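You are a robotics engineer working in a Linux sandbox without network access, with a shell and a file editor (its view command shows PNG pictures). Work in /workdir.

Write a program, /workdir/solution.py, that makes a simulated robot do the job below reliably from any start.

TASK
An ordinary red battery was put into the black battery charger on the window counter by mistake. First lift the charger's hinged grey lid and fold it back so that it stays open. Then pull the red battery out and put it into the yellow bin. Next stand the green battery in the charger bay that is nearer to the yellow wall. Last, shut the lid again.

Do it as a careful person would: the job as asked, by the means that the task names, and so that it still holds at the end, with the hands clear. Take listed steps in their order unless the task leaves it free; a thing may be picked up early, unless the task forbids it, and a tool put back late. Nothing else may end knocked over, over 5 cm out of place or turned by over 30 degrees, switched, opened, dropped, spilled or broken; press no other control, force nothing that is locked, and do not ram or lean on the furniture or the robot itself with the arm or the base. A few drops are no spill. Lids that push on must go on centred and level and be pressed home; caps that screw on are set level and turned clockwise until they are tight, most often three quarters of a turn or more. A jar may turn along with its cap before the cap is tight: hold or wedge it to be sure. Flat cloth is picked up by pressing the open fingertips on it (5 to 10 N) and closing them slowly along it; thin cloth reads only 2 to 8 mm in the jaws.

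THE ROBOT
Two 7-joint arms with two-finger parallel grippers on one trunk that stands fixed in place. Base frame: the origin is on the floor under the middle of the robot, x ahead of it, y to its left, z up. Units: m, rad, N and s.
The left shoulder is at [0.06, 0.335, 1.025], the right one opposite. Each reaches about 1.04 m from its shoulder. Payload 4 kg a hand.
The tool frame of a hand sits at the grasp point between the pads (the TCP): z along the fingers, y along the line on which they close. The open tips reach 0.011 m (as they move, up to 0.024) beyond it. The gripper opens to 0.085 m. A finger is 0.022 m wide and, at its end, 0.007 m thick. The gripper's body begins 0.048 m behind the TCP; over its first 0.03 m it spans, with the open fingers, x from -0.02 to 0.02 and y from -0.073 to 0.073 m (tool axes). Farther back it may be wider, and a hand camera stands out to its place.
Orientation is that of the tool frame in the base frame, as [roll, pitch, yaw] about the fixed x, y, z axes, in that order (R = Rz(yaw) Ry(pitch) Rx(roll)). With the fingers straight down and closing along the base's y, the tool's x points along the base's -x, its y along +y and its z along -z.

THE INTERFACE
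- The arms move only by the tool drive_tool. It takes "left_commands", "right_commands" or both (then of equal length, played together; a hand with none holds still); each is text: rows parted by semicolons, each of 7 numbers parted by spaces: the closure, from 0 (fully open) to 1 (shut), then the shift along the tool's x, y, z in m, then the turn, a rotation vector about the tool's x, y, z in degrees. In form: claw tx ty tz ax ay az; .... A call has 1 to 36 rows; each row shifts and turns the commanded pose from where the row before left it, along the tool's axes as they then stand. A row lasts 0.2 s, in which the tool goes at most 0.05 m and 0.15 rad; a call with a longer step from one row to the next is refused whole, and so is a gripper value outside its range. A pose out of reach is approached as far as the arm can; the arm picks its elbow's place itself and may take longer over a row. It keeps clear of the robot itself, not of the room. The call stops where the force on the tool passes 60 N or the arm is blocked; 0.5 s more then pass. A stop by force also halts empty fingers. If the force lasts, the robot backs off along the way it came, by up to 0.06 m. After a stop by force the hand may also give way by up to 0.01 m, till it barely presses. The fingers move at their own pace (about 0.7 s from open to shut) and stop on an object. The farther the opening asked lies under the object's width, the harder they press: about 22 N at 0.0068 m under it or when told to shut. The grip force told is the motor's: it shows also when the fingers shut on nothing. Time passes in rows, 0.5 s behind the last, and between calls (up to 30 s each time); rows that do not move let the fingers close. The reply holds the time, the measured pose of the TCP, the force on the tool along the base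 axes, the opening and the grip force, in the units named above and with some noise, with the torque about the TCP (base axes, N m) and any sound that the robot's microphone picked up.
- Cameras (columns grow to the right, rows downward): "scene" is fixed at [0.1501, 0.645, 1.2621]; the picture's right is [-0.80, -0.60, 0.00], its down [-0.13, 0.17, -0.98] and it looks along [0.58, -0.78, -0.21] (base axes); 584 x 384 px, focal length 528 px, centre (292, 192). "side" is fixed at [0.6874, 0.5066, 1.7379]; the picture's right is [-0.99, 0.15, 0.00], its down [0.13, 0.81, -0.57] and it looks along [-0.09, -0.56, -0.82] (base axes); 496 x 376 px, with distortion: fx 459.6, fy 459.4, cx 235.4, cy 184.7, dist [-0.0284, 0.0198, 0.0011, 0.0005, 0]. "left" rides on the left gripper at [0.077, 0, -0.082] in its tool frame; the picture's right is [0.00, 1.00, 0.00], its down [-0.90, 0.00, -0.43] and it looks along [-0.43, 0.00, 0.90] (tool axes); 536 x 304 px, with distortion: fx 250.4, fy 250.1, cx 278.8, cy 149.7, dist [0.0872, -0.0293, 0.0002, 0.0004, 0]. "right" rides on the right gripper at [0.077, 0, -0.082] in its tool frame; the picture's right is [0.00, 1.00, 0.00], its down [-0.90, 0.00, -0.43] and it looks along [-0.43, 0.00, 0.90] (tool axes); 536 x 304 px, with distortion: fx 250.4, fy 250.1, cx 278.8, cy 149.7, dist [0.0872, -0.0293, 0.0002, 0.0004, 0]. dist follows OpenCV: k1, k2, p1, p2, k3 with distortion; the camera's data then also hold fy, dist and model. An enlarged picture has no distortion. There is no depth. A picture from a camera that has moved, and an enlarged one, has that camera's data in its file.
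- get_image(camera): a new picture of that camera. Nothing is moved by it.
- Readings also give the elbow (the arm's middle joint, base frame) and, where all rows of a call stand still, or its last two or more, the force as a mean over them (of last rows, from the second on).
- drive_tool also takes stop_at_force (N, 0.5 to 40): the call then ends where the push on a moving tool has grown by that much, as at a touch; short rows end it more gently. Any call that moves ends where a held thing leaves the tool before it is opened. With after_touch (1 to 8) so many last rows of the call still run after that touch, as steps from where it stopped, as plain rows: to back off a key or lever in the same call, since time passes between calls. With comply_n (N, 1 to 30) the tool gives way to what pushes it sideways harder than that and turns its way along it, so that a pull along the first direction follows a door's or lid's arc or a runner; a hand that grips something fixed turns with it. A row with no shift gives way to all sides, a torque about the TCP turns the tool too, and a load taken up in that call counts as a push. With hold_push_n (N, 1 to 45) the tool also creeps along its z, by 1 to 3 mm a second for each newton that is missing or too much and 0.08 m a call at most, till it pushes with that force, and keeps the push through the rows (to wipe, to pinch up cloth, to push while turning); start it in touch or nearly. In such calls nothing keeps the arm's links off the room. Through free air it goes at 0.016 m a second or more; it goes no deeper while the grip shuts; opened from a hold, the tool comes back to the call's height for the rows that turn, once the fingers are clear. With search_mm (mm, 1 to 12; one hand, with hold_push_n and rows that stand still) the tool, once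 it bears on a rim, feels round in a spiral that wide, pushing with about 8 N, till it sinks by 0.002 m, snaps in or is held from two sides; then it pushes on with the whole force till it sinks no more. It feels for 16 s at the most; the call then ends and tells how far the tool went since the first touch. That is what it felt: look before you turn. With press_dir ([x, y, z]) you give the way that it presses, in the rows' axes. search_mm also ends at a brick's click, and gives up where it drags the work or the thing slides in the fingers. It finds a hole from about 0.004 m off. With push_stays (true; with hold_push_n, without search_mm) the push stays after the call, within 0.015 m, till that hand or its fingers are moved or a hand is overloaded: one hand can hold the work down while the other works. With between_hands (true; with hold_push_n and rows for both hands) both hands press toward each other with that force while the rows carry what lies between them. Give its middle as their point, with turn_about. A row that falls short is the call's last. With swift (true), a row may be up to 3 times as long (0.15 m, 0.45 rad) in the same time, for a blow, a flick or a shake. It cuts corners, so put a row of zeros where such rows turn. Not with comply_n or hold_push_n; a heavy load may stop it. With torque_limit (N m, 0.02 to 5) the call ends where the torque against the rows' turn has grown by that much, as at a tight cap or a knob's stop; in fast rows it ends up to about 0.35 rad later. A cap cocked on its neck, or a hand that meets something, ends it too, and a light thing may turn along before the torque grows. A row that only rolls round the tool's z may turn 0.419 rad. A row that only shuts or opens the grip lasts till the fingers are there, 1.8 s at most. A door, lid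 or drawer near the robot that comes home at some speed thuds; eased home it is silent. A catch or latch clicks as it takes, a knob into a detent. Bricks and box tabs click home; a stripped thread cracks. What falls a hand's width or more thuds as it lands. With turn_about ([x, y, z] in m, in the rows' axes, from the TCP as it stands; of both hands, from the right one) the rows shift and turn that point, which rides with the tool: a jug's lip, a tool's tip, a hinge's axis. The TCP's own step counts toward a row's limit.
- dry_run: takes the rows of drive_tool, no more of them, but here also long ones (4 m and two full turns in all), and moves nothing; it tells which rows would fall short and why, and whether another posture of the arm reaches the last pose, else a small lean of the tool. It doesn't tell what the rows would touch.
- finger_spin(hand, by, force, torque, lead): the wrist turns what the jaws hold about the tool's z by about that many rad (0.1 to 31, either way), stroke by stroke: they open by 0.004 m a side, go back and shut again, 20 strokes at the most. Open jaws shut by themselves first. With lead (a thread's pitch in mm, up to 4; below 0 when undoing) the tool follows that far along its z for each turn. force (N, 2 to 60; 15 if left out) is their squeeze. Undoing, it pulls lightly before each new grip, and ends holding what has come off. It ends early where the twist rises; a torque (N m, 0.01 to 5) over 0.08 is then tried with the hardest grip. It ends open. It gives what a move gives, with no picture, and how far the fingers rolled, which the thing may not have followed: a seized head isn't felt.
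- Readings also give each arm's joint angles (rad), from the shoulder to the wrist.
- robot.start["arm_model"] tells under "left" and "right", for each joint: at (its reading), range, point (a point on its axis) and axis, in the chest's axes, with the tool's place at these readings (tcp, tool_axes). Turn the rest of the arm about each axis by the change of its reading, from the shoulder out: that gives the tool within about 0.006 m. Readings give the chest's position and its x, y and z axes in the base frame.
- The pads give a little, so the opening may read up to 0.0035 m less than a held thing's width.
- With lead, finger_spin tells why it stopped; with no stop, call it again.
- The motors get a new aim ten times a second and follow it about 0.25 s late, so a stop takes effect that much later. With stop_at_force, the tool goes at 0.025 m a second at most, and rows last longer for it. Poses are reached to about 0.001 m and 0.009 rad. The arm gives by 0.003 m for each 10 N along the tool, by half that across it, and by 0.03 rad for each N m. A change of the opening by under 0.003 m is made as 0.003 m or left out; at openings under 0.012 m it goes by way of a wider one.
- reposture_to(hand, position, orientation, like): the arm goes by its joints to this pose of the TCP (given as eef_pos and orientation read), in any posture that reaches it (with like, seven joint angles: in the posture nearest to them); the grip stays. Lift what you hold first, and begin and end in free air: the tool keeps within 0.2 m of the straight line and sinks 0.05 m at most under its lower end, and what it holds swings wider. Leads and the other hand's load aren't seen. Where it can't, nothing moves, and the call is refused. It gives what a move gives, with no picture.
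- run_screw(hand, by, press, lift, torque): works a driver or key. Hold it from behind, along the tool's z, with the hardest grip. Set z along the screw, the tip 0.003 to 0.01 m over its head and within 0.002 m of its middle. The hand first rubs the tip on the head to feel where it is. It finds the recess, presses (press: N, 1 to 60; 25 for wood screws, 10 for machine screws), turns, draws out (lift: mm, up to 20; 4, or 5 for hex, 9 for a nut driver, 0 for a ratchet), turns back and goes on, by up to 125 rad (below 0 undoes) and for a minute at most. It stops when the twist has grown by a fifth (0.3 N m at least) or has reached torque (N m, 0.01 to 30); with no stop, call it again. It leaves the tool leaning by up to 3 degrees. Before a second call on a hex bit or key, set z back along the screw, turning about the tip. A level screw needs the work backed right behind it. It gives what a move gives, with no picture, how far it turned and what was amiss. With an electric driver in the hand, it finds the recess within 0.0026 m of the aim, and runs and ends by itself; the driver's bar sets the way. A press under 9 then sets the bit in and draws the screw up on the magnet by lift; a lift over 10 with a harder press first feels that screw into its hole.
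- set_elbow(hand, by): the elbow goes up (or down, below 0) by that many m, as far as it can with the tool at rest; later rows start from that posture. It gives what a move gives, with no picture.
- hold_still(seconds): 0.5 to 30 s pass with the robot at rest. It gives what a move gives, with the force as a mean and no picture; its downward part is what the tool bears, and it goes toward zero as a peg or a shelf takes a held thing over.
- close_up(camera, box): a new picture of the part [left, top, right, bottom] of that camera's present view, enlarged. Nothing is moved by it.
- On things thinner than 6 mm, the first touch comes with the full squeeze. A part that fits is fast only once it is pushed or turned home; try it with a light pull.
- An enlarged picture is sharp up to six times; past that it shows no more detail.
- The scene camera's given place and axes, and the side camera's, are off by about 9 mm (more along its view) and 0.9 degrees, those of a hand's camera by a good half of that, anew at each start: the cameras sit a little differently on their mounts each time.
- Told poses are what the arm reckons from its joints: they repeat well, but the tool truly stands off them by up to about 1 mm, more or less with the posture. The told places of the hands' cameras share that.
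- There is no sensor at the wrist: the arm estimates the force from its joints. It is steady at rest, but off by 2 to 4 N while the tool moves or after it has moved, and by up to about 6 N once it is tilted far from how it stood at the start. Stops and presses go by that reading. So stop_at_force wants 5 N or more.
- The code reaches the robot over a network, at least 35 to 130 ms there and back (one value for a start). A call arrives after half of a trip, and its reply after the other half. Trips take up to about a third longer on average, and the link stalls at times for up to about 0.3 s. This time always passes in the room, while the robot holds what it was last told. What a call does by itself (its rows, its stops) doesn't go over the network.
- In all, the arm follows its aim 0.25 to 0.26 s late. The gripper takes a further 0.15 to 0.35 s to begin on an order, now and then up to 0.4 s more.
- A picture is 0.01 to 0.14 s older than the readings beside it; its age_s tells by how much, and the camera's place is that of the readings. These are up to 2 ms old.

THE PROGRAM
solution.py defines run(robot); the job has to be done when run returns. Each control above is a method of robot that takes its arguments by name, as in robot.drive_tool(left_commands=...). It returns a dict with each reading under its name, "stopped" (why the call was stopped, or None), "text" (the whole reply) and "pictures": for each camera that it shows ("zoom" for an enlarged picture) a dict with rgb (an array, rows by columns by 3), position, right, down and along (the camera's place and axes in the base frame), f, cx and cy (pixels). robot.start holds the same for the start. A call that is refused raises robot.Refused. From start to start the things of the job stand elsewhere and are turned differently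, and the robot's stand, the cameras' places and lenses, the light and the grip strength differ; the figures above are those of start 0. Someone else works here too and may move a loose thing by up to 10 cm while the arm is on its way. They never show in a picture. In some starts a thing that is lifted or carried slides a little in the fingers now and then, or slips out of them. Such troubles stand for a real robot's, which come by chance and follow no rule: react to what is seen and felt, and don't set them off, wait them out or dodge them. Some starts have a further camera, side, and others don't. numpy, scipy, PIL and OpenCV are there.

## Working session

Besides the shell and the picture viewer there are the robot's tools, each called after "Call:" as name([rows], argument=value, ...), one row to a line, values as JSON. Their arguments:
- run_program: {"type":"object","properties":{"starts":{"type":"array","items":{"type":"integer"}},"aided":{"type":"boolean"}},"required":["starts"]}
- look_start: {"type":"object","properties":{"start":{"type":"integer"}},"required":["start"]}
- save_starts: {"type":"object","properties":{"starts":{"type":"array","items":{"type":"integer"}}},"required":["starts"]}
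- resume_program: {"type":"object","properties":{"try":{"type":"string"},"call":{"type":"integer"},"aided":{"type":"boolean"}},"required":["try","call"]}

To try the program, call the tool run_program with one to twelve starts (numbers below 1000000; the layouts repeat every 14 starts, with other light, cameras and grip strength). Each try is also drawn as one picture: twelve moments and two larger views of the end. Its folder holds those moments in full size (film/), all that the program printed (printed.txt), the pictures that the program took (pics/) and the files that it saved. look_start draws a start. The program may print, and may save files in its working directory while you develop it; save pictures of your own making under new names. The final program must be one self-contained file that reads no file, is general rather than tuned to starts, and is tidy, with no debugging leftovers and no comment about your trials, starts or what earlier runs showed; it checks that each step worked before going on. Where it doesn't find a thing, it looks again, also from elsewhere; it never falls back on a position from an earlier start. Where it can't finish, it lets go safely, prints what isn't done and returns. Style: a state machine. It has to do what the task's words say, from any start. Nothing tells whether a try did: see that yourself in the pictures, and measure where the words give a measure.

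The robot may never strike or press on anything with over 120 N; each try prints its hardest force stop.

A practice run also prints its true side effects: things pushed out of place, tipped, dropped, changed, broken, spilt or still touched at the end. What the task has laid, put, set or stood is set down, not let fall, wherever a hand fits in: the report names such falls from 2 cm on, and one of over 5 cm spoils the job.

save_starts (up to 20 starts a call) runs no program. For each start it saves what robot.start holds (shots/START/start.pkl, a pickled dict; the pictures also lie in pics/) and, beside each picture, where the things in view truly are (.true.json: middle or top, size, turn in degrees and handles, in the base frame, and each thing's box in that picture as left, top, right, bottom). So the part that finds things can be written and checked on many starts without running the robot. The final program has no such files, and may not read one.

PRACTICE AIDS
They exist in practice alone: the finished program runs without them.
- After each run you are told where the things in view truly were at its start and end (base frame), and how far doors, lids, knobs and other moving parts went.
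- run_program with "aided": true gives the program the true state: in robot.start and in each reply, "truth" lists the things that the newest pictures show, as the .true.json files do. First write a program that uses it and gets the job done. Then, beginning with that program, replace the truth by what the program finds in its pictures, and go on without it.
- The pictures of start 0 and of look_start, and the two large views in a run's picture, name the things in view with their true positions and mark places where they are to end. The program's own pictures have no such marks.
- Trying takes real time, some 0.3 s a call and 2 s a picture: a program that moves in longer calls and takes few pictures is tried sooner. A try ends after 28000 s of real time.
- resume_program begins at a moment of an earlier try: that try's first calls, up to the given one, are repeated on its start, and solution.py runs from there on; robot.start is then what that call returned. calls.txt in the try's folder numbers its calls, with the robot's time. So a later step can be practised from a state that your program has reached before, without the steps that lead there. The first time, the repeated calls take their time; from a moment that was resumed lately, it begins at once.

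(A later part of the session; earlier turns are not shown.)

View /workdir/v/m_scene0.png

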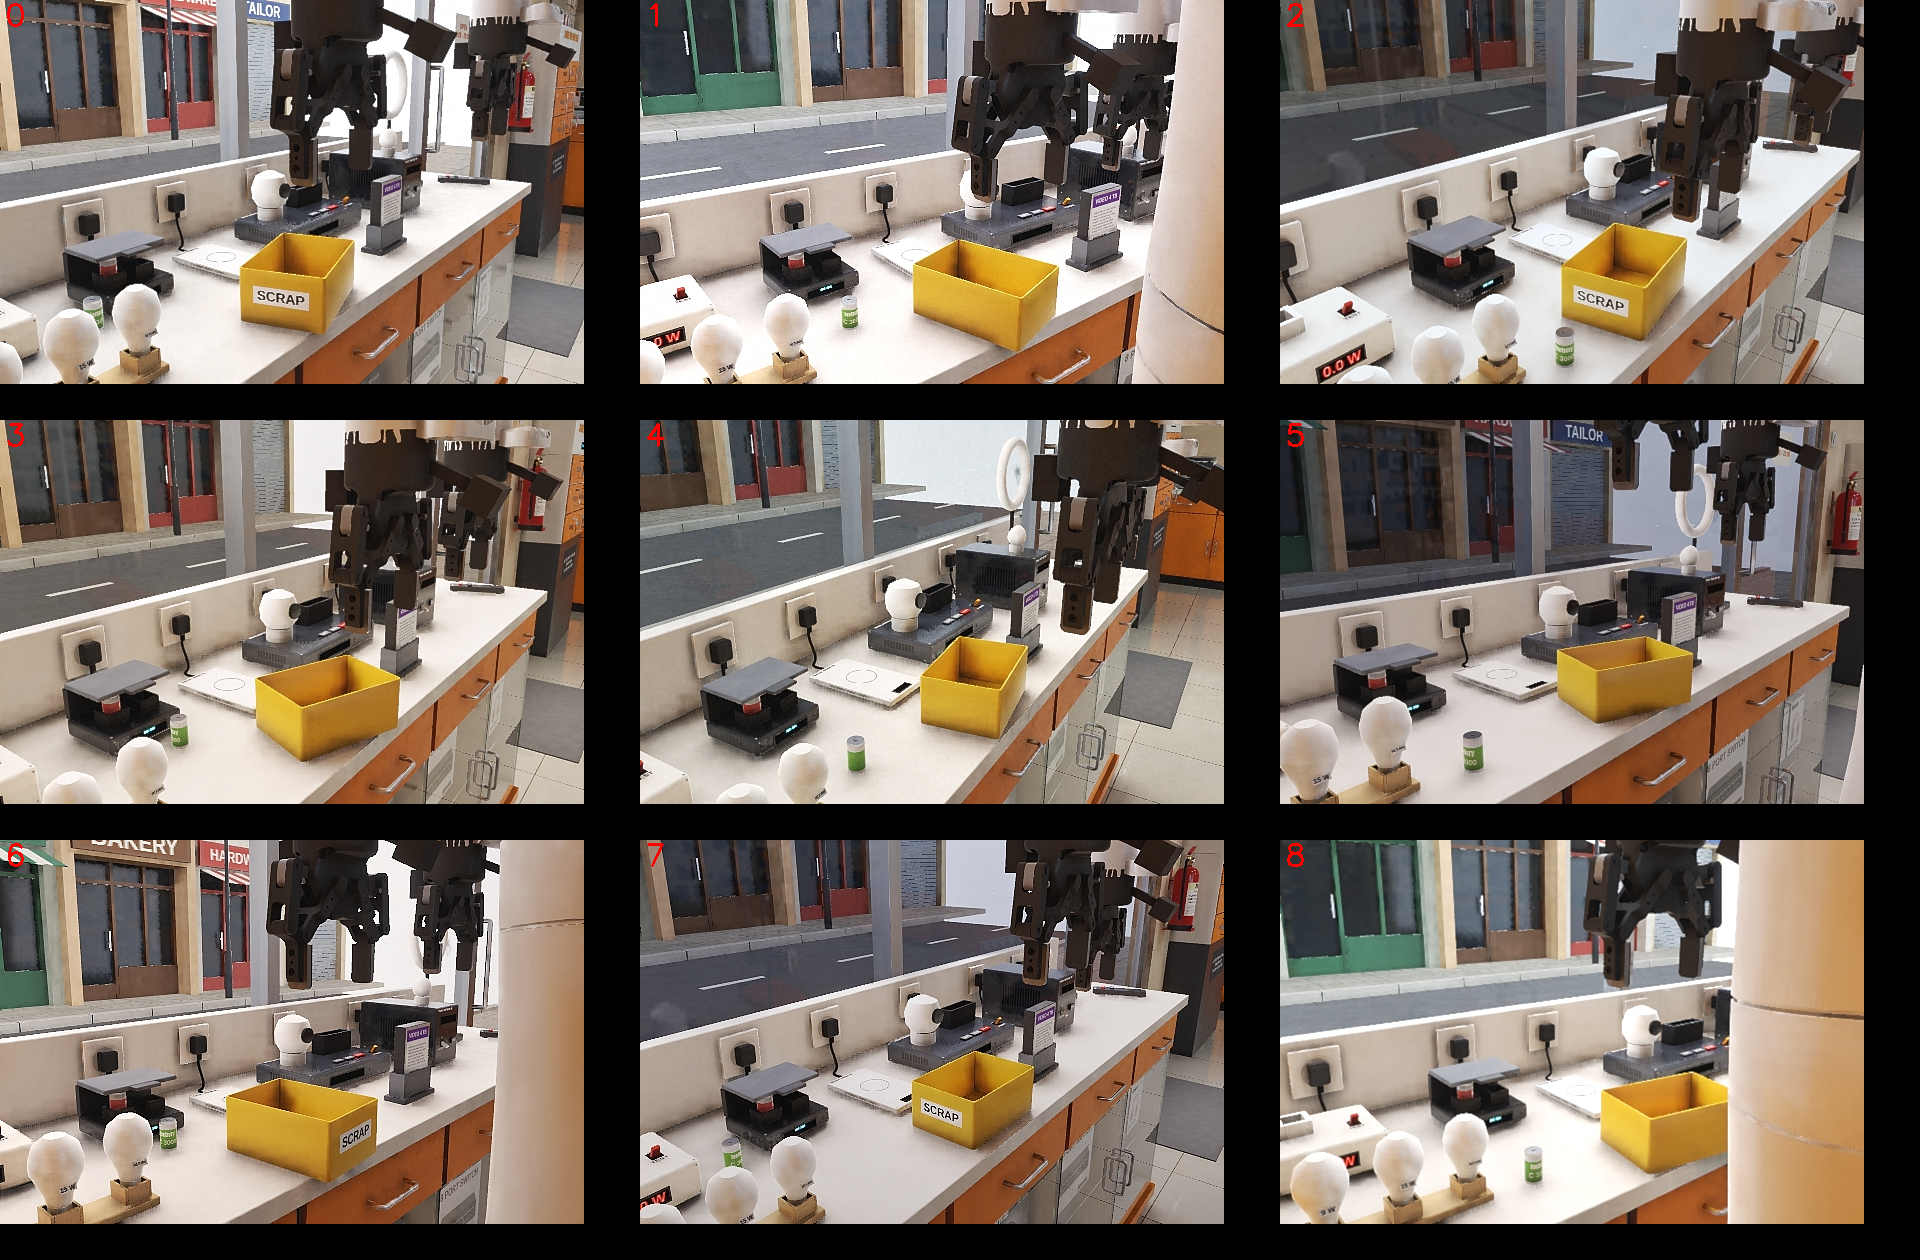

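View /workdir/v/m_side0.png

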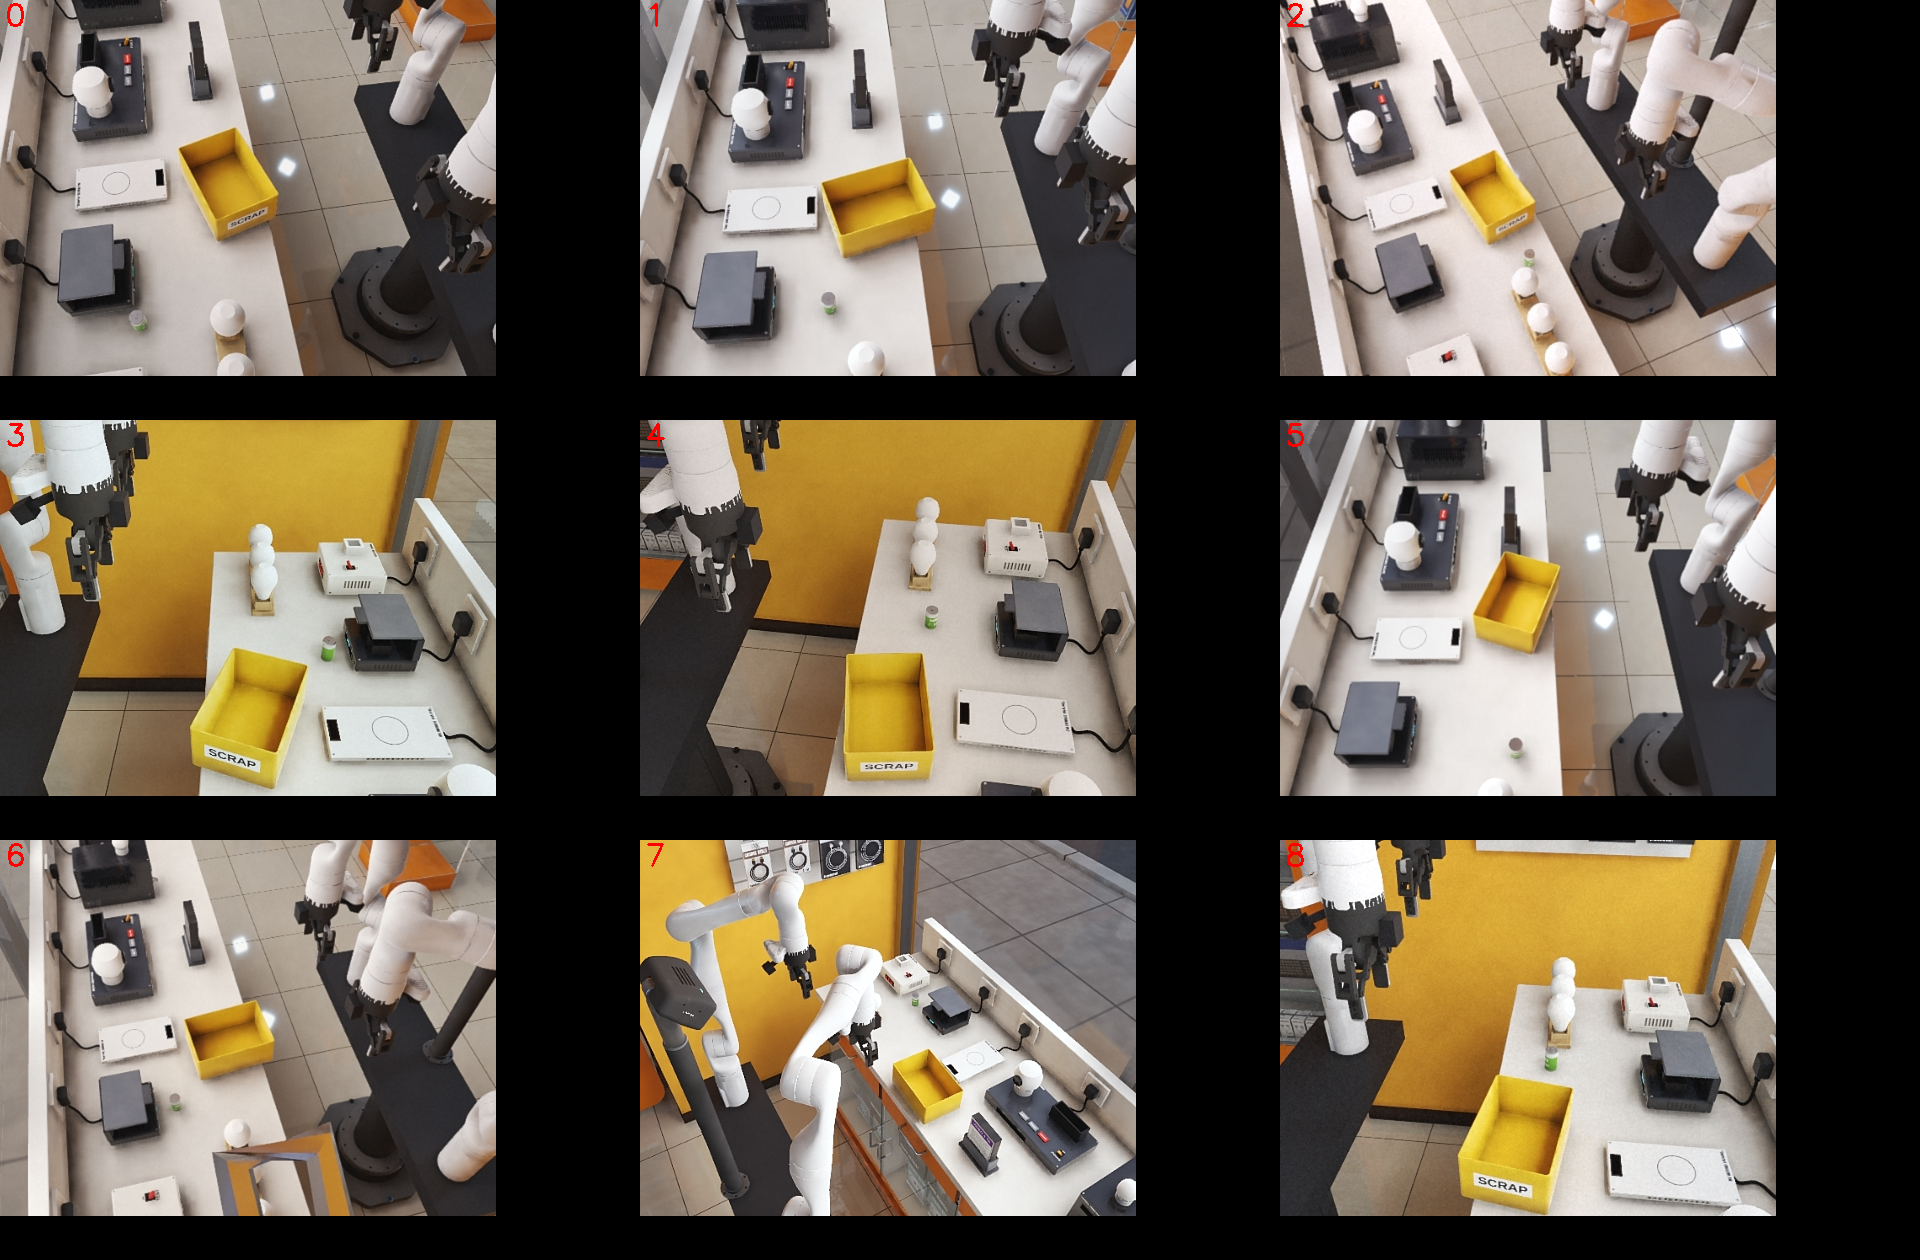

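```bash
cd /workdir; cat > kin.py <<'E'
import pickle,numpy as np
from scipy.spatial.transform import Rotation as Rot
s=pickle.load(open('shots/0/start.pkl','rb'))
M=s['arm_model']['left']; CH=np.array(s['chest position'])
def fk(q,M=M):
    R=np.eye(3);t=np.zeros(3);pts=[];axs=[]
    for i in range(7):
        a=np.array(M['axis'][i]);a/=np.linalg.norm(a);p=np.array(M['point'][i])
        pts.append(R@p+t+CH);axs.append(R@a)
        Ri=Rot.from_rotvec(a*(q[i]-M['at'][i])).as_matrix()
        t=R@(p-Ri@p)+t;R=R@Ri
    return R@np.array(M['tcp'])+t+CH,R@np.array(M['tool_axes']).T,np.array(pts),np.array(axs)
if __name__=='__main__':
    p,R,pts,_=fk(M['at']);print(p,R);print(np.linalg.norm(np.diff(pts,axis=0),axis=1))
    print(np.linalg.norm(pts[3]-pts[1]),np.linalg.norm(pts[5]-pts[3]),np.linalg.norm(p-pts[5]))
    sh=np.array([.06,.335,1.025])
    for name,P in [('bay',(.888,.1,.955)),('bay0',(.838,.2,.955)),('lidtop',(.975,.07,1.08)),('lidtop0',(.925,.17,1.08)),('green',(.84,-.05,.92))]:
        print(name,[(th,round(float(np.linalg.norm(np.array(P)-.309*np.array([np.sin(np.radians(th)),0,-np.cos(np.radians(th))])-sh)),3)) for th in range(0,91,10)])
E
python3 kin.py
cat > solution.py <<'E'
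import numpy as np, cv2, pickle
from scipy.spatial.transform import Rotation as Rot
def pose(r,h='left'):
    return np.array(r[h+'_eef_pos']),Rot.from_euler('xyz',r[h+'_orientation']).as_matrix()
def aim(tilt,head=0,roll=0):
    t=np.radians(tilt)
    z=np.array([np.sin(t),0,-np.cos(t)]);x=np.array([np.cos(t),0,np.sin(t)])
    R=np.column_stack([x,np.cross(z,x),z])
    return Rot.from_euler('z',head,degrees=True).as_matrix()@R@Rot.from_euler('z',roll,degrees=True).as_matrix()
class A:
    def __init__(s,robot):
        s.robot=robot;s.r=robot.start
    def go(s,p,R,claw=0,step=.04,**kw):
        p0,R0=pose(s.r)
        rv=Rot.from_matrix(R0.T@R).as_rotvec()
        n=int(max(1,np.ceil(np.linalg.norm(p-p0)/step),np.ceil(np.linalg.norm(rv)/.14)))
        rows=[];Rk=R0
        for k in range(n):
            d=Rk.T@(p-p0)/n
            rows.append(' '.join(f'{v:.5f}' for v in [claw,*d,*np.degrees(rv/n)]))
            Rk=Rk@Rot.from_rotvec(rv/n).as_matrix()
        s.r=s.robot.drive_tool(left_commands='; '.join(rows),**kw)
        p1,R1=pose(s.r)
        print(s.r['text']);print('err',p1-p,np.degrees(Rot.from_matrix(R.T@R1).as_rotvec()),list(s.r['pictures']))
def run(robot):
    a=A(robot)
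    th={t['name']:t for t in robot.start['truth']}
    L=np.array(th['battery charger lid']['centre'])
    for cam in ['scene','side']:
        b=None
        pc=robot.start['pictures'][cam]
        d=L-np.array([0,0,.03])-pc['position'];z=d@pc['along'];u=pc['cx']+pc['f']*(d@pc['right'])/z;v=pc['cy']+pc['f']*(d@pc['down'])/z
        r=robot.close_up(camera=cam,box=[int(u-70),int(v-55),int(u+70),int(v+55)])
        print(r['text'],{k:(v if k!='rgb' else v.shape) for k,v in r['pictures']['zoom'].items()})
    p,R=pose(a.r)
    a.go(np.array([.5,.2,1.2]),aim(0,0,90) )
    a.go(np.array([.6,.15,1.2]),aim(30,0,0) )
    r=robot.get_image(camera='left');print(r['text'])
    a.go(L+[-.1,0,.15],aim(45))
    r=robot.get_image(camera='left')
    r=robot.get_image(camera='scene')
    r=robot.get_image(camera='side')
    a.go(L+[-.1,0,.05],aim(60))
    r=robot.get_image(camera='left')
    r=robot.close_up(camera='left',box=[180,50,380,200])
    print(r['text'],{k:(v if k!='rgb' else v.shape) for k,v in r['pictures']['zoom'].items()})
    r=robot.get_image(camera='scene')
    r=robot.get_image(camera='side')
E
```

```text
[0.3792 0.2604 1.184 ] [[-1.e+00 -4.e-04 -8.e-04]
 [-4.e-04  1.e+00  3.e-04]
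 [ 8.e-04  3.e-04 -1.e+00]]
[0.12851366 0.2105001  0.21045192 0.20854738 0.10592667 0.16740015]
0.4207603593495945 0.3144459731018987 0.3095001615508465
bay [(0, 0.893), (10, 0.842), (20, 0.791), (30, 0.74), (40, 0.692), (50, 0.649), (60, 0.614), (70, 0.588), (80, 0.574), (90, 0.574)]
bay0 [(0, 0.825), (10, 0.773), (20, 0.72), (30, 0.668), (40, 0.618), (50, 0.573), (60, 0.535), (70, 0.507), (80, 0.493), (90, 0.493)]
lidtop [(0, 1.02), (10, 0.97), (20, 0.919), (30, 0.868), (40, 0.818), (50, 0.771), (60, 0.73), (70, 0.697), (80, 0.675), (90, 0.664)]
lidtop0 [(0, 0.953), (10, 0.903), (20, 0.85), (30, 0.798), (40, 0.746), (50, 0.697), (60, 0.654), (70, 0.619), (80, 0.594), (90, 0.583)]
green [(0, 0.893), (10, 0.846), (20, 0.798), (30, 0.752), (40, 0.71), (50, 0.672), (60, 0.643), (70, 0.623), (80, 0.614), (90, 0.617)]
```

Call:
run_program(starts=[0], aided=true)

```text
start 0: the program ran to its end; ended at 12 s after 14 calls; force stops 0; side effects: none; picture: runs/002_start0/film.png
truly, at the start (base frame, m): battery charger lid middle [0.903, 0.12, 0.973], turned to -0.0 degrees (shut 0.0, open 100.0); battery middle [0.888, 0.15, 0.94], turned 0.0 degrees; parts bin middle [0.627, -0.043, 0.925], turned -163.0 degrees; rechargeable battery middle [0.829, 0.221, 0.905], turned -85.0 degrees; battery charger first bay top [0.888, 0.15, 0.915], turned -90.0 degrees; light bulb middle [0.668, 0.26, 0.945], turned -90.0 degrees; light bulb middle [0.668, 0.35, 0.945], turned -90.0 degrees; light bulb middle [0.668, 0.44, 0.945], turned -90.0 degrees; bulb rack middle [0.668, 0.35, 0.897], turned -90.0 degrees
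truly, at the end (base frame, m): battery charger lid middle [0.903, 0.12, 0.973], turned to -0.0 degrees (shut 0.0, open 100.0); battery middle [0.888, 0.15, 0.94], turned 0.0 degrees; parts bin middle [0.627, -0.043, 0.925], turned -163.0 degrees; rechargeable battery middle [0.829, 0.221, 0.905], turned -85.0 degrees; battery charger first bay top [0.888, 0.15, 0.915], turned -90.0 degrees; battery charger middle [0.898, 0.12, 0.924], turned -90.0 degrees; light bulb middle [0.668, 0.26, 0.945], turned -90.0 degrees; battery charger cord middle [1.008, 0.098, 0.9]; battery charger plug middle [1.046, 0.085, 0.98], turned -90.0 degrees; bulb tester test switch middle [0.874, 0.345, 0.948], turned to -28.0 degrees (shut -28.0, open 28.0); charging pad middle [0.858, -0.1, 0.888], turned -90.0 degrees; light bulb middle [0.668, 0.35, 0.945], turned -90.0 degrees; bulb rack middle [0.668, 0.35, 0.897], turned -90.0 degrees; bulb tester middle [0.888, 0.39, 0.921], turned -90.0 degrees; window counter first drawer middle [0.747, 0.275, 0.741], slid to 0.0 (shut 0.0, open 0.335); bulb tester plug middle [1.046, 0.355, 0.98], turned -90.0 degrees
truly, parts that move: battery charger lid turns from 0 (shut) to 100 (open) degrees: -0 at the start, -0 to -0 on the way, -0 at the end; bulb tester test switch turns from -28 (shut) to 28 (open) degrees: -28 at the start, -28 to -28 on the way, -28 at the end; window counter first drawer slides from 0 (shut) to 335 (open) mm: 0 at the start, 0 to 0 on the way, 0 at the end
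ight_orientation: [3.142, 0.0, -3.14]
right_force: [0.3, -0.4, 0.0]
right_ft_torque: [0.26, -0.08, 0.19]
right_opening: 0.0853
right_gripper_force: 0.1
right_joint angles: [0.578, 0.131, -0.044, 1.276, 0.005, 1.737, 2.522]
right_elbow: [0.1091, -0.305, 1.4419]
left joints allow a turn about the tool's z of: [3.665, -2.793]
chest position: [0.0002, -0.0, 1.0248]
chest axes: [[1.0, 0.0, 0.0], [0.0, 1.0, 0.0], [0.0, 0.0, 1.0]]
err [-0.0006 -0.0007  0.0002] [-0.08054608 -0.03407007  0.29779619] []
taken
clock: 8.9
left_eef_pos: [0.8041, 0.1212, 1.1242]
left_orientation: [-3.14, -0.789, 0.004]
left_force: [-1.2, 0.1, 2.1]
left_ft_torque: [-0.23, 0.07, -0.1]
left_opening: 0.0853
left_gripper_force: 0.0
left_joint angles: [0.501, 0.642, 0.264, 1.002, 0.134, 0.768, -0.415]
left_elbow: [0.285, 0.2129, 1.361]
right_eef_pos: [0.3567, -0.1188, 1.1841]
right_orientation: [3.142, 0.0, -3.14]
right_force: [0.5, -0.1, 0.2]
right_ft_torque: [0.06, 0.07, 0.2]
right_opening: 0.0853
right_gripper_force: 0.0
right_joint angles: [0.578, 0.131, -0.044, 1.276, 0.005, 1.737, 2.522]
right_elbow: [0.1091, -0.305, 1.4419]
left joints allow a turn about the tool's z of: [3.84, -3.142]
chest position: [0.0002, -0.0, 1.0248]
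chest axes: [[1.0, 0.0, 0.0], [0.0, 1.0, 0.0], [0.0, 0.0, 1.0]]
err [0.0011 0.0012 0.0012] [ 0.25360078  0.20624098 -0.16192927] []
clock: 11.3
left_eef_pos: [0.8029, 0.1191, 1.0232]
left_orientation: [3.14, -1.051, 0.002]
left_force: [-1.7, 0.2, 1.6]
left_ft_torque: [-0.22, 0.03, -0.03]
left_opening: 0.0853
left_gripper_force: 0.1
left_joint angles: [0.808, 0.737, 0.675, 1.524, 0.241, 0.012, -0.749]
left_elbow: [0.2618, 0.1279, 1.334]
right_eef_pos: [0.3567, -0.1189, 1.1841]
right_orientation: [3.142, 0.0, 3.141]
right_force: [0.4, 0.1, 0.3]
right_ft_torque: [-0.05, 0.21, 0.23]
right_opening: 0.0853
right_gripper_force: 0.1
right_joint angles: [0.578, 0.131, -0.044, 1.276, 0.005, 1.737, 2.522]
right_elbow: [0.1079, -0.3049, 1.4419]
left joints allow a turn about the tool's z of: [6.283, -5.585]
chest position: [0.0002, -0.0, 1.0248]
chest axes: [[1.0, 0.0, 0.0], [0.0, 1.0, 0.0], [0.0, 0.0, 1.0]]
err [-0.0001 -0.0009  0.0002] [ 0.0080958   0.21790958 -0.05693352] []
2.06 times; it has an f, cx and cy of its own {'position': array([0.7713, 0.1182, 1.1292]), 'right': array([-5.0e-04, -1.0e+00,  3.1e-03]), 'down': array([-0.8223, -0.0014, -0.5691]), 'along': array([ 0.5691, -0.0029, -0.8223]), 'f': 515.8, 'cx': 265.5, 'cy': 202.9, 'age_s': 0.022, 'rgb': (306, 536, 3)}
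```

```bash
cd /workdir; ls runs/002_start0 runs/002_start0/pics; cat runs/002_start0/calls.txt | cut -c1-200; head -c 2500 runs/002_start0/printed.txt; cat > mk.py <<'E'
import sys,cv2,numpy as np
# mk.py out cols scale files...
out,cols,sc=sys.argv[1],int(sys.argv[2]),float(sys.argv[3])
ims=[]
for f in sys.argv[4:]:
    im=cv2.imread(f); im=cv2.resize(im,None,fx=sc,fy=sc,interpolation=cv2.INTER_CUBIC if sc>1 else cv2.INTER_AREA)
    cv2.putText(im,'/'.join(f.split('/')[-3:]).replace('/pics','')[:-4],(3,12),0,.42,(255,0,255),1); ims.append(im)
H=max(i.shape[0] for i in ims);W=max(i.shape[1] for i in ims)
rows=-(-len(ims)//cols);c=np.zeros((rows*H,cols*W,3),np.uint8)
for k,i in enumerate(ims): c[k//cols*H:k//cols*H+i.shape[0],k%cols*W:k%cols*W+i.shape[1]]=i
cv2.imwrite(out,c)
E
python3 mk.py v/a.png 3 1 $(ls runs/002_start0/pics/*.png | grep -v /000_)
```

```text
runs/002_start0:
calls.txt
film
film.png
pics
printed.txt
solution.py

runs/002_start0/pics:
000_left.json
000_left.png
000_right.json
000_right.png
000_scene.json
000_scene.png
000_side.json
000_side.png
001_zoom.json
001_zoom.png
002_zoom.json
002_zoom.png
006_left.json
006_left.png
008_left.json
008_left.png
009_scene.json
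009_scene.png
010_side.json
010_side.png
012_left.json
012_left.png
013_zoom.json
013_zoom.png
014_scene.json
014_scene.png
015_side.json
015_side.png
1 0.1 s close_up
2 0.2 s close_up
3 3.3 s drive_tool
4 6.3 s drive_tool
5 6.4 s get_image
6 8.9 s drive_tool
7 9.0 s get_image
8 9.1 s get_image
9 9.2 s get_image
10 11.3 s drive_tool
11 11.4 s get_image
12 11.5 s close_up
13 11.6 s get_image
14 11.7 s get_image
3.49 times; it has an f, cx and cy of its own {'position': array([0.1501, 0.645 , 1.2621]), 'right': array([-0.8031, -0.5959,  0.    ]), 'down': array([-0.126 ,  0.1698, -0.9774]), 'along': array([ 0.5824, -0.7849, -0.2114]), 'f': 1841.5, 'cx': 878.5, 'cy': -62.8, 'age_s': 0.036, 'rgb': (384, 584, 3)}
3.38 times; it has an f, cx and cy of its own {'position': array([0.6874, 0.5066, 1.7379]), 'right': array([-0.9881,  0.1539,  0.    ]), 'down': array([ 0.1269,  0.8147, -0.5658]), 'along': array([-0.0871, -0.559 , -0.8246]), 'f': 1555.3, 'cx': 749.6, 'cy': -109.6, 'age_s': 0.045, 'rgb': (375, 496, 3)}
clock: 3.3
left_eef_pos: [0.5, 0.1999, 1.1992]
left_orientation: [3.138, 0.0, -1.567]
left_force: [-2.3, 0.1, 0.3]
left_ft_torque: [-0.03, -0.47, -0.1]
left_opening: 0.0853
left_gripper_force: 0.0
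left_joint angles: [0.265, 0.393, -0.035, 0.873, 0.012, 1.881, 1.274]
left_elbow: [0.2159, 0.2929, 1.4141]
right_eef_pos: [0.3568, -0.1188, 1.1841]
right_orientation: [3.142, 0.0, 3.141]
right_force: [0.1, 0.2, 0.3]
right_ft_torque: [0.1, 0.09, -0.07]
right_opening: 0.0853
right_gripper_force: 0.2
right_joint angles: [0.578, 0.131, -0.044, 1.276, 0.005, 1.737, 2.522]
right_elbow: [0.1091, -0.305, 1.4419]
left joints allow a turn about the tool's z of: [1.92, -4.712]
chest position: [0.0002, -0.0, 1.0248]
chest axes: [[1.0, 0.0, 0.0], [0.0, 1.0, 0.0], [0.0, 0.0, 1.0]]
err [ 0.     -0.0001 -0.0008] [-0.20584364  0.00039073 -0.21751327] []
clock: 6.3
left_eef_pos: [0.5994, 0.1493, 1.2002]
left_orientation: [-3.14, -0.523, -0.006]
left_force: [-1.7, 0.3, 1.5]
left_ft_torque: [-0.29, -0.24, -0.14]
left_opening: 0.0853
left_gripper_force: 0.2
left_joint angles: [0.571, 0.269, 0.197, 1.183, 0.15, 1.21, -0.407]
left_elbow: [0.158, 0.2741, 1.4301]
right_eef_pos: [0.3568, -0.1188, 1.1841]
right_orientation: [3.142, 0.0, -3.14]
right_force: [0.3, -0.4, 0.0]
right_ft_torque: [0.26, -0.08, 0.19]
right_opening: 0.0853
right_gripper_force: 0.1
right_joint angles: [0.578, 0.131, -0.044, 1.276, 0.005, 1.737, 2.522]
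right_elbow: [0.1091, -0.305, 1.4419]
left joints allow a turn about the tool's z of: [3.665, -2.793]
chest position: [0.0002, -0.0, 1.0248]
chest axes: [[1.0, 0.0, 0.0], [0.0, 1.0, 0.0], [0.0, 0.0, 1.0]]
err [-0.0006 -0.0007  0.0002] [-0.08054608 -0.03407007  0.29779619] []
taken
clock: 8.9
left_eef_pos: [0.8041, 0.1212, 1.1242]
left_orientation: [-3.14, -0.789, 0.004]
left_force: [-1.2, 0.1, 2.1]
left_ft_torque: [-0.23, 0.07, -0.1]
left_opening: 0.0853
left_gripper_force:
```

View /workdir/v/a.png

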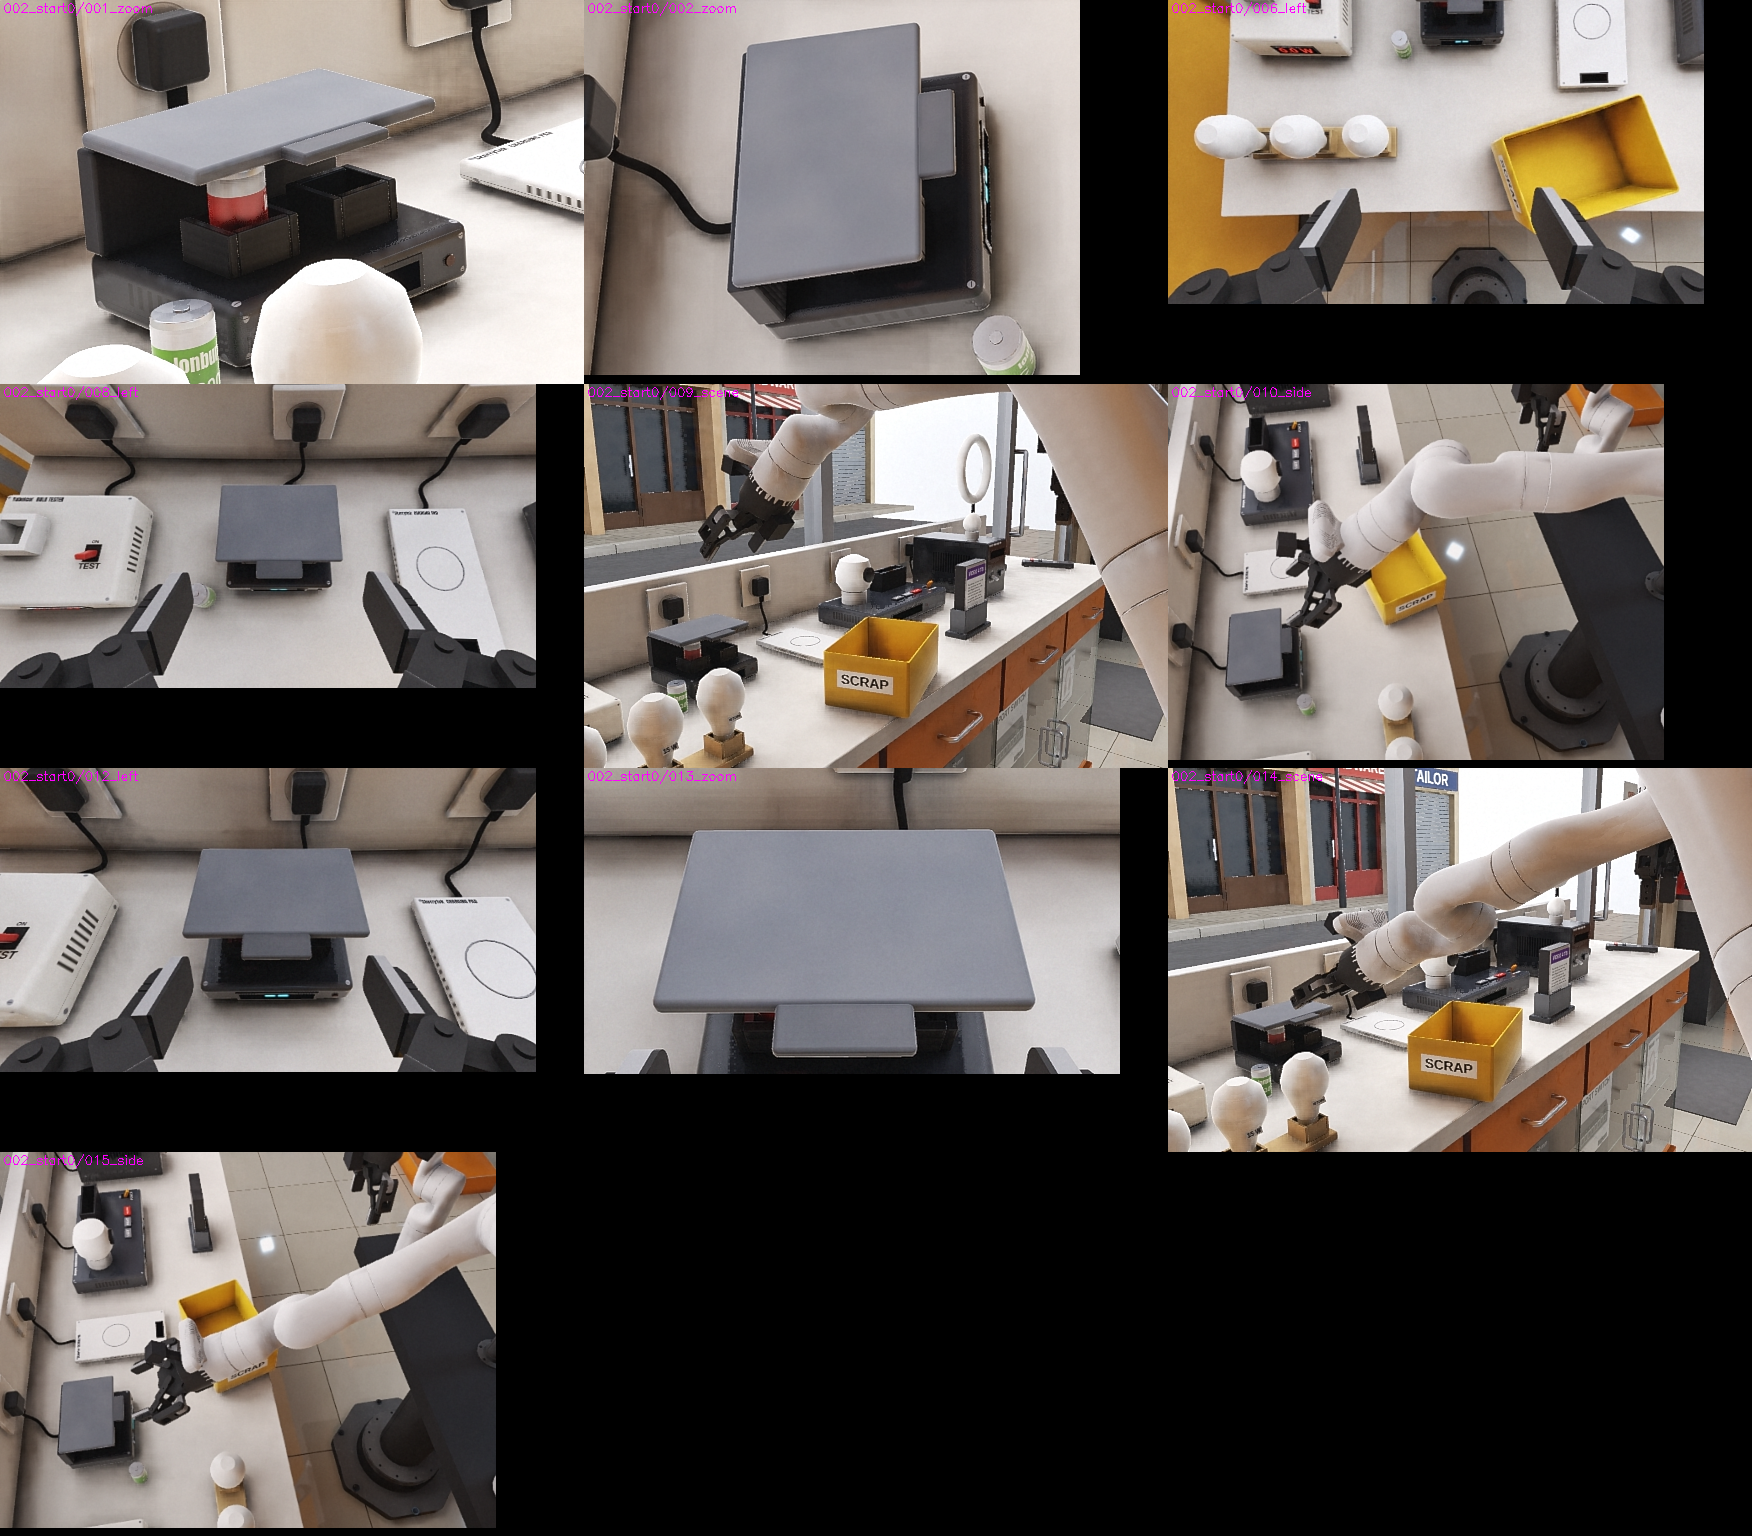

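```bash
cd /workdir; cat > cu.py <<'E'
import json,cv2,numpy as np
def load(f):
    c=json.load(open(f+'.json'));c={k:(np.array(v) if isinstance(v,list) else v) for k,v in c.items()};c['rgb']=cv2.imread(f+'.png')[:,:,::-1].copy();return c
def K(c): return np.array([[c['f'],0,c['cx']],[0,c.get('fy',c['f']),c['cy']],[0,0,1.]])
def D(c): return np.array(c.get('dist',np.zeros(5)),float)
def ray(c,uv):
    n=cv2.undistortPoints(np.array(uv,float).reshape(-1,1,2),K(c),D(c)).reshape(-1,2)
    return n[:,:1]*c['right']+n[:,1:]*c['down']+c['along']
def onz(c,uv,z):
    d=ray(c,uv);return c['position']+d*((z-c['position'][2])/d[:,2:])
def proj(c,P):
    d=(np.array(P,float).reshape(-1,3)-c['position'])@np.array([c['right'],c['down'],c['along']]).T
    return cv2.projectPoints(d,np.zeros(3),np.zeros(3),K(c),D(c))[0].reshape(-1,2)
E
python3 -c "
from cu import *
np.set_printoptions(precision=4,suppress=True)
c=load('runs/002_start0/pics/013_zoom')
print(onz(c,[(110,61),(411,61),(69,234),(452,234),(189,280),(332,280),(192,238)],.977))
c=load('runs/002_start0/pics/008_left')
print(onz(c,[(221,101),(339,101),(215,177),(343,177),(256,194),(302,194)],.977))
"
python3 - <<'E'
import cv2,numpy as np
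ims=[]
for i in range(20):
    im=cv2.imread(f'/workdir/shots/{i}/pics/000_left.png')[165:304,80:460]; ims.append(im)
cv2.imwrite('/workdir/v/a.png',np.vstack([np.hstack(ims[r*4:r*4+4]) for r in range(5)]))
E
```

```text
[[0.9529 0.1865 0.977 ]
 [0.9533 0.053  0.977 ]
 [0.8635 0.1853 0.977 ]
 [0.8637 0.0533 0.977 ]
 [0.8461 0.1425 0.977 ]
 [0.8462 0.096  0.977 ]
 [0.862  0.1428 0.977 ]]
[[0.9538 0.1877 0.977 ]
 [0.9543 0.05   0.977 ]
 [0.863  0.1867 0.977 ]
 [0.8635 0.0528 0.977 ]
 [0.8452 0.1433 0.977 ]
 [0.8454 0.0961 0.977 ]]
```

View /workdir/v/a.png

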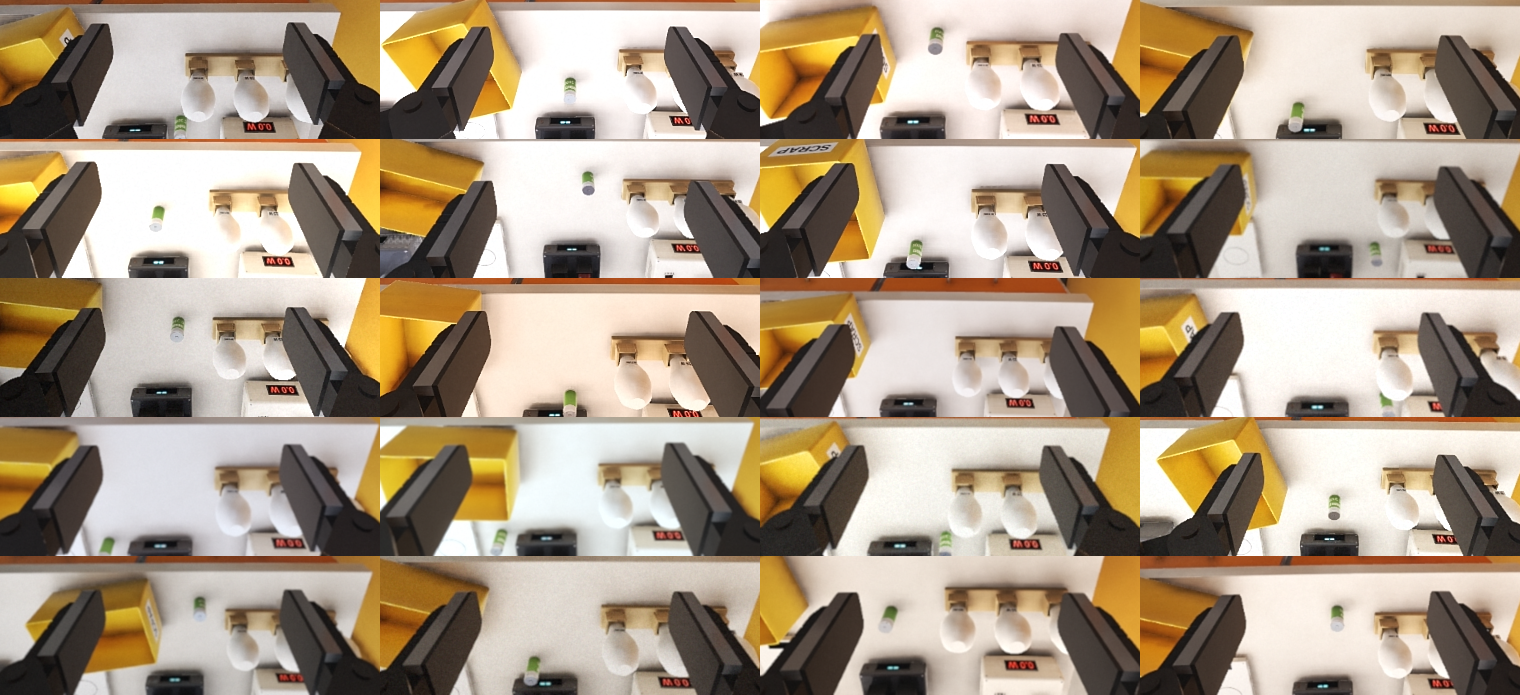

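```bash
cd /workdir; cat > solution.py <<'E'
import numpy as np, cv2, pickle
from scipy.spatial.transform import Rotation as Rot
np.set_printoptions(precision=4,suppress=True,linewidth=200)
UP=np.array([0,0,1.])
def aim(tilt,head=0,roll=0):
    t=np.radians(tilt)
    z=np.array([np.sin(t),0,-np.cos(t)]);x=np.array([np.cos(t),0,np.sin(t)])
    R=np.column_stack([x,np.cross(z,x),z])
    return Rot.from_euler('z',head,degrees=True).as_matrix()@R@Rot.from_euler('z',roll,degrees=True).as_matrix()
class Arm:
    def __init__(s,robot,h):
        s.robot=robot;s.h=h;s.r=robot.start;s.claw=0
    @property
    def p(s): return np.array(s.r[s.h+'_eef_pos'])
    @property
    def R(s): return Rot.from_euler('xyz',s.r[s.h+'_orientation']).as_matrix()
    def rows(s,way,step):
        p0,R0=s.p,s.R;rows=[]
        for p,R in way:
            rv=Rot.from_matrix(R0.T@R).as_rotvec()
            n=int(max(1,np.ceil(np.linalg.norm(p-p0)/step),np.ceil(np.linalg.norm(rv)/.14)))
            Rk=R0
            for k in range(n):
                rows.append([s.claw,*(Rk.T@(p-p0)/n),*np.degrees(rv/n)])
                Rk=Rk@Rot.from_rotvec(rv/n).as_matrix()
            p0,R0=p,R
        return rows
    def play(s,rows,**kw):
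        for i in range(0,len(rows),36):
            s.r=s.robot.drive_tool(**{s.h+'_commands':'; '.join(' '.join(f'{v:.5f}' for v in r) for r in rows[i:i+36])},**kw)
            if s.r['stopped']: break
    def say(s,tag,p=None,R=None):
        r=s.r;h=s.h
        e='' if p is None else f"err {np.round((s.p-p)*1000,1)} {np.round(np.degrees(Rot.from_matrix(R.T@s.R).as_rotvec()),1)}"
        extra=[l for l in r['text'].split('\n') if not l.startswith(('left_','right_','chest','clock','left joints','right joints'))]
        print(f"{r['clock']} {tag} {s.p} {e} F{r[h+'_force']} T{r[h+'_ft_torque']} o {r[h+'_opening']} g {r[h+'_gripper_force']} q{np.round(r[h+' joint angles'.replace(' ','_',1)],2)} {extra}")
    def path(s,way,tag='',step=.04,**kw):
        s.play(s.rows(way,step),**kw);s.say(tag,*way[-1])
    def go(s,p,R=None,tag='',**kw):
        s.path([(np.array(p,float),s.R if R is None else R)],tag,**kw)
    def grip(s,w,tag='grip'):
        s.claw=float(np.clip(1-w/.085,0,1));s.play([[s.claw,0,0,0,0,0,0]]);s.say(tag)
    def look(s,cam=None):
        r=s.robot.get_image(camera=cam or s.h);return r
def run(robot):
    a=Arm(robot,'left');b=Arm(robot,'right')
    th={t['name']:t for t in robot.start['truth']}
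    def lid(cam='side'):
        r=a.look(cam);print('   lid',[t['now'] for t in r['truth'] if t['name']=='battery charger lid'],[(t['name'],t['centre'],t['tilt']) for t in r['truth'] if t['name'].endswith('battery')])
    H=np.array(th['battery charger lid']['pivot'])
    a.go([.5,.2,1.2],aim(0,0,90))
    a.go([.6,.15,1.2],aim(30,0,0))
    R=aim(62)
    def tab(deg,out=0):
        t=np.radians(deg);u=np.array([-np.cos(t),0,np.sin(t)]);n=np.array([np.sin(t),0,np.cos(t)])
        return H+u*(.1025+out)-n*.004-R[:,2]*.015
    a.go(tab(0)-R[:,2]*.05+UP*.03,R,'pre')
    for k in range(3): a.go(tab(0)-R[:,2]*.05+UP*.03,R,'again')
    a.grip(.066)
    a.go(tab(0),R,'tab',stop_at_force=10)
    a.go(tab(0),R,'tab')
    a.grip(0);a.look();lid()
    for d in range(0,100,20):
        a.path([(tab(x),R) for x in np.linspace(d,d+20,5)[1:]],f'open{d+20}');lid()
    a.look()
    a.grip(.066);lid()
    a.go(a.p-R[:,2]*.05,R);lid();a.look()
    B=np.array(th['battery']['centre'])
    a.go(B+[-.06,0,.10],aim(45));a.look()
    robot.close_up(camera='left',box=[180,50,380,200])
    a.go(B+[-.08,0,.06],aim(65));a.look()
    robot.close_up(camera='left',box=[180,50,380,200])
    a.go(B+[-.06,0,.10],aim(45))
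    a.go(tab(100)-R[:,2]*.05,R)
    a.go(tab(100),R,'tab',stop_at_force=10)
    a.grip(0)
    for d in range(100,0,-20):
        a.path([(tab(x),R) for x in np.linspace(d,d-20,5)[1:]],f'shut{d-20}');lid()
    a.grip(.066);lid()
    a.go(a.p-R[:,2]*.05,R);lid()
    a.go([.6,.15,1.2],aim(90,0,0))
    b.go([.5,-.15,1.2],aim(0,0,90))
    b.go([.5,-.15,1.15],aim(90,90,0)@Rot.from_euler('y',25,degrees=True).as_matrix())
    b.look()
E
```

```text
(no output)
```

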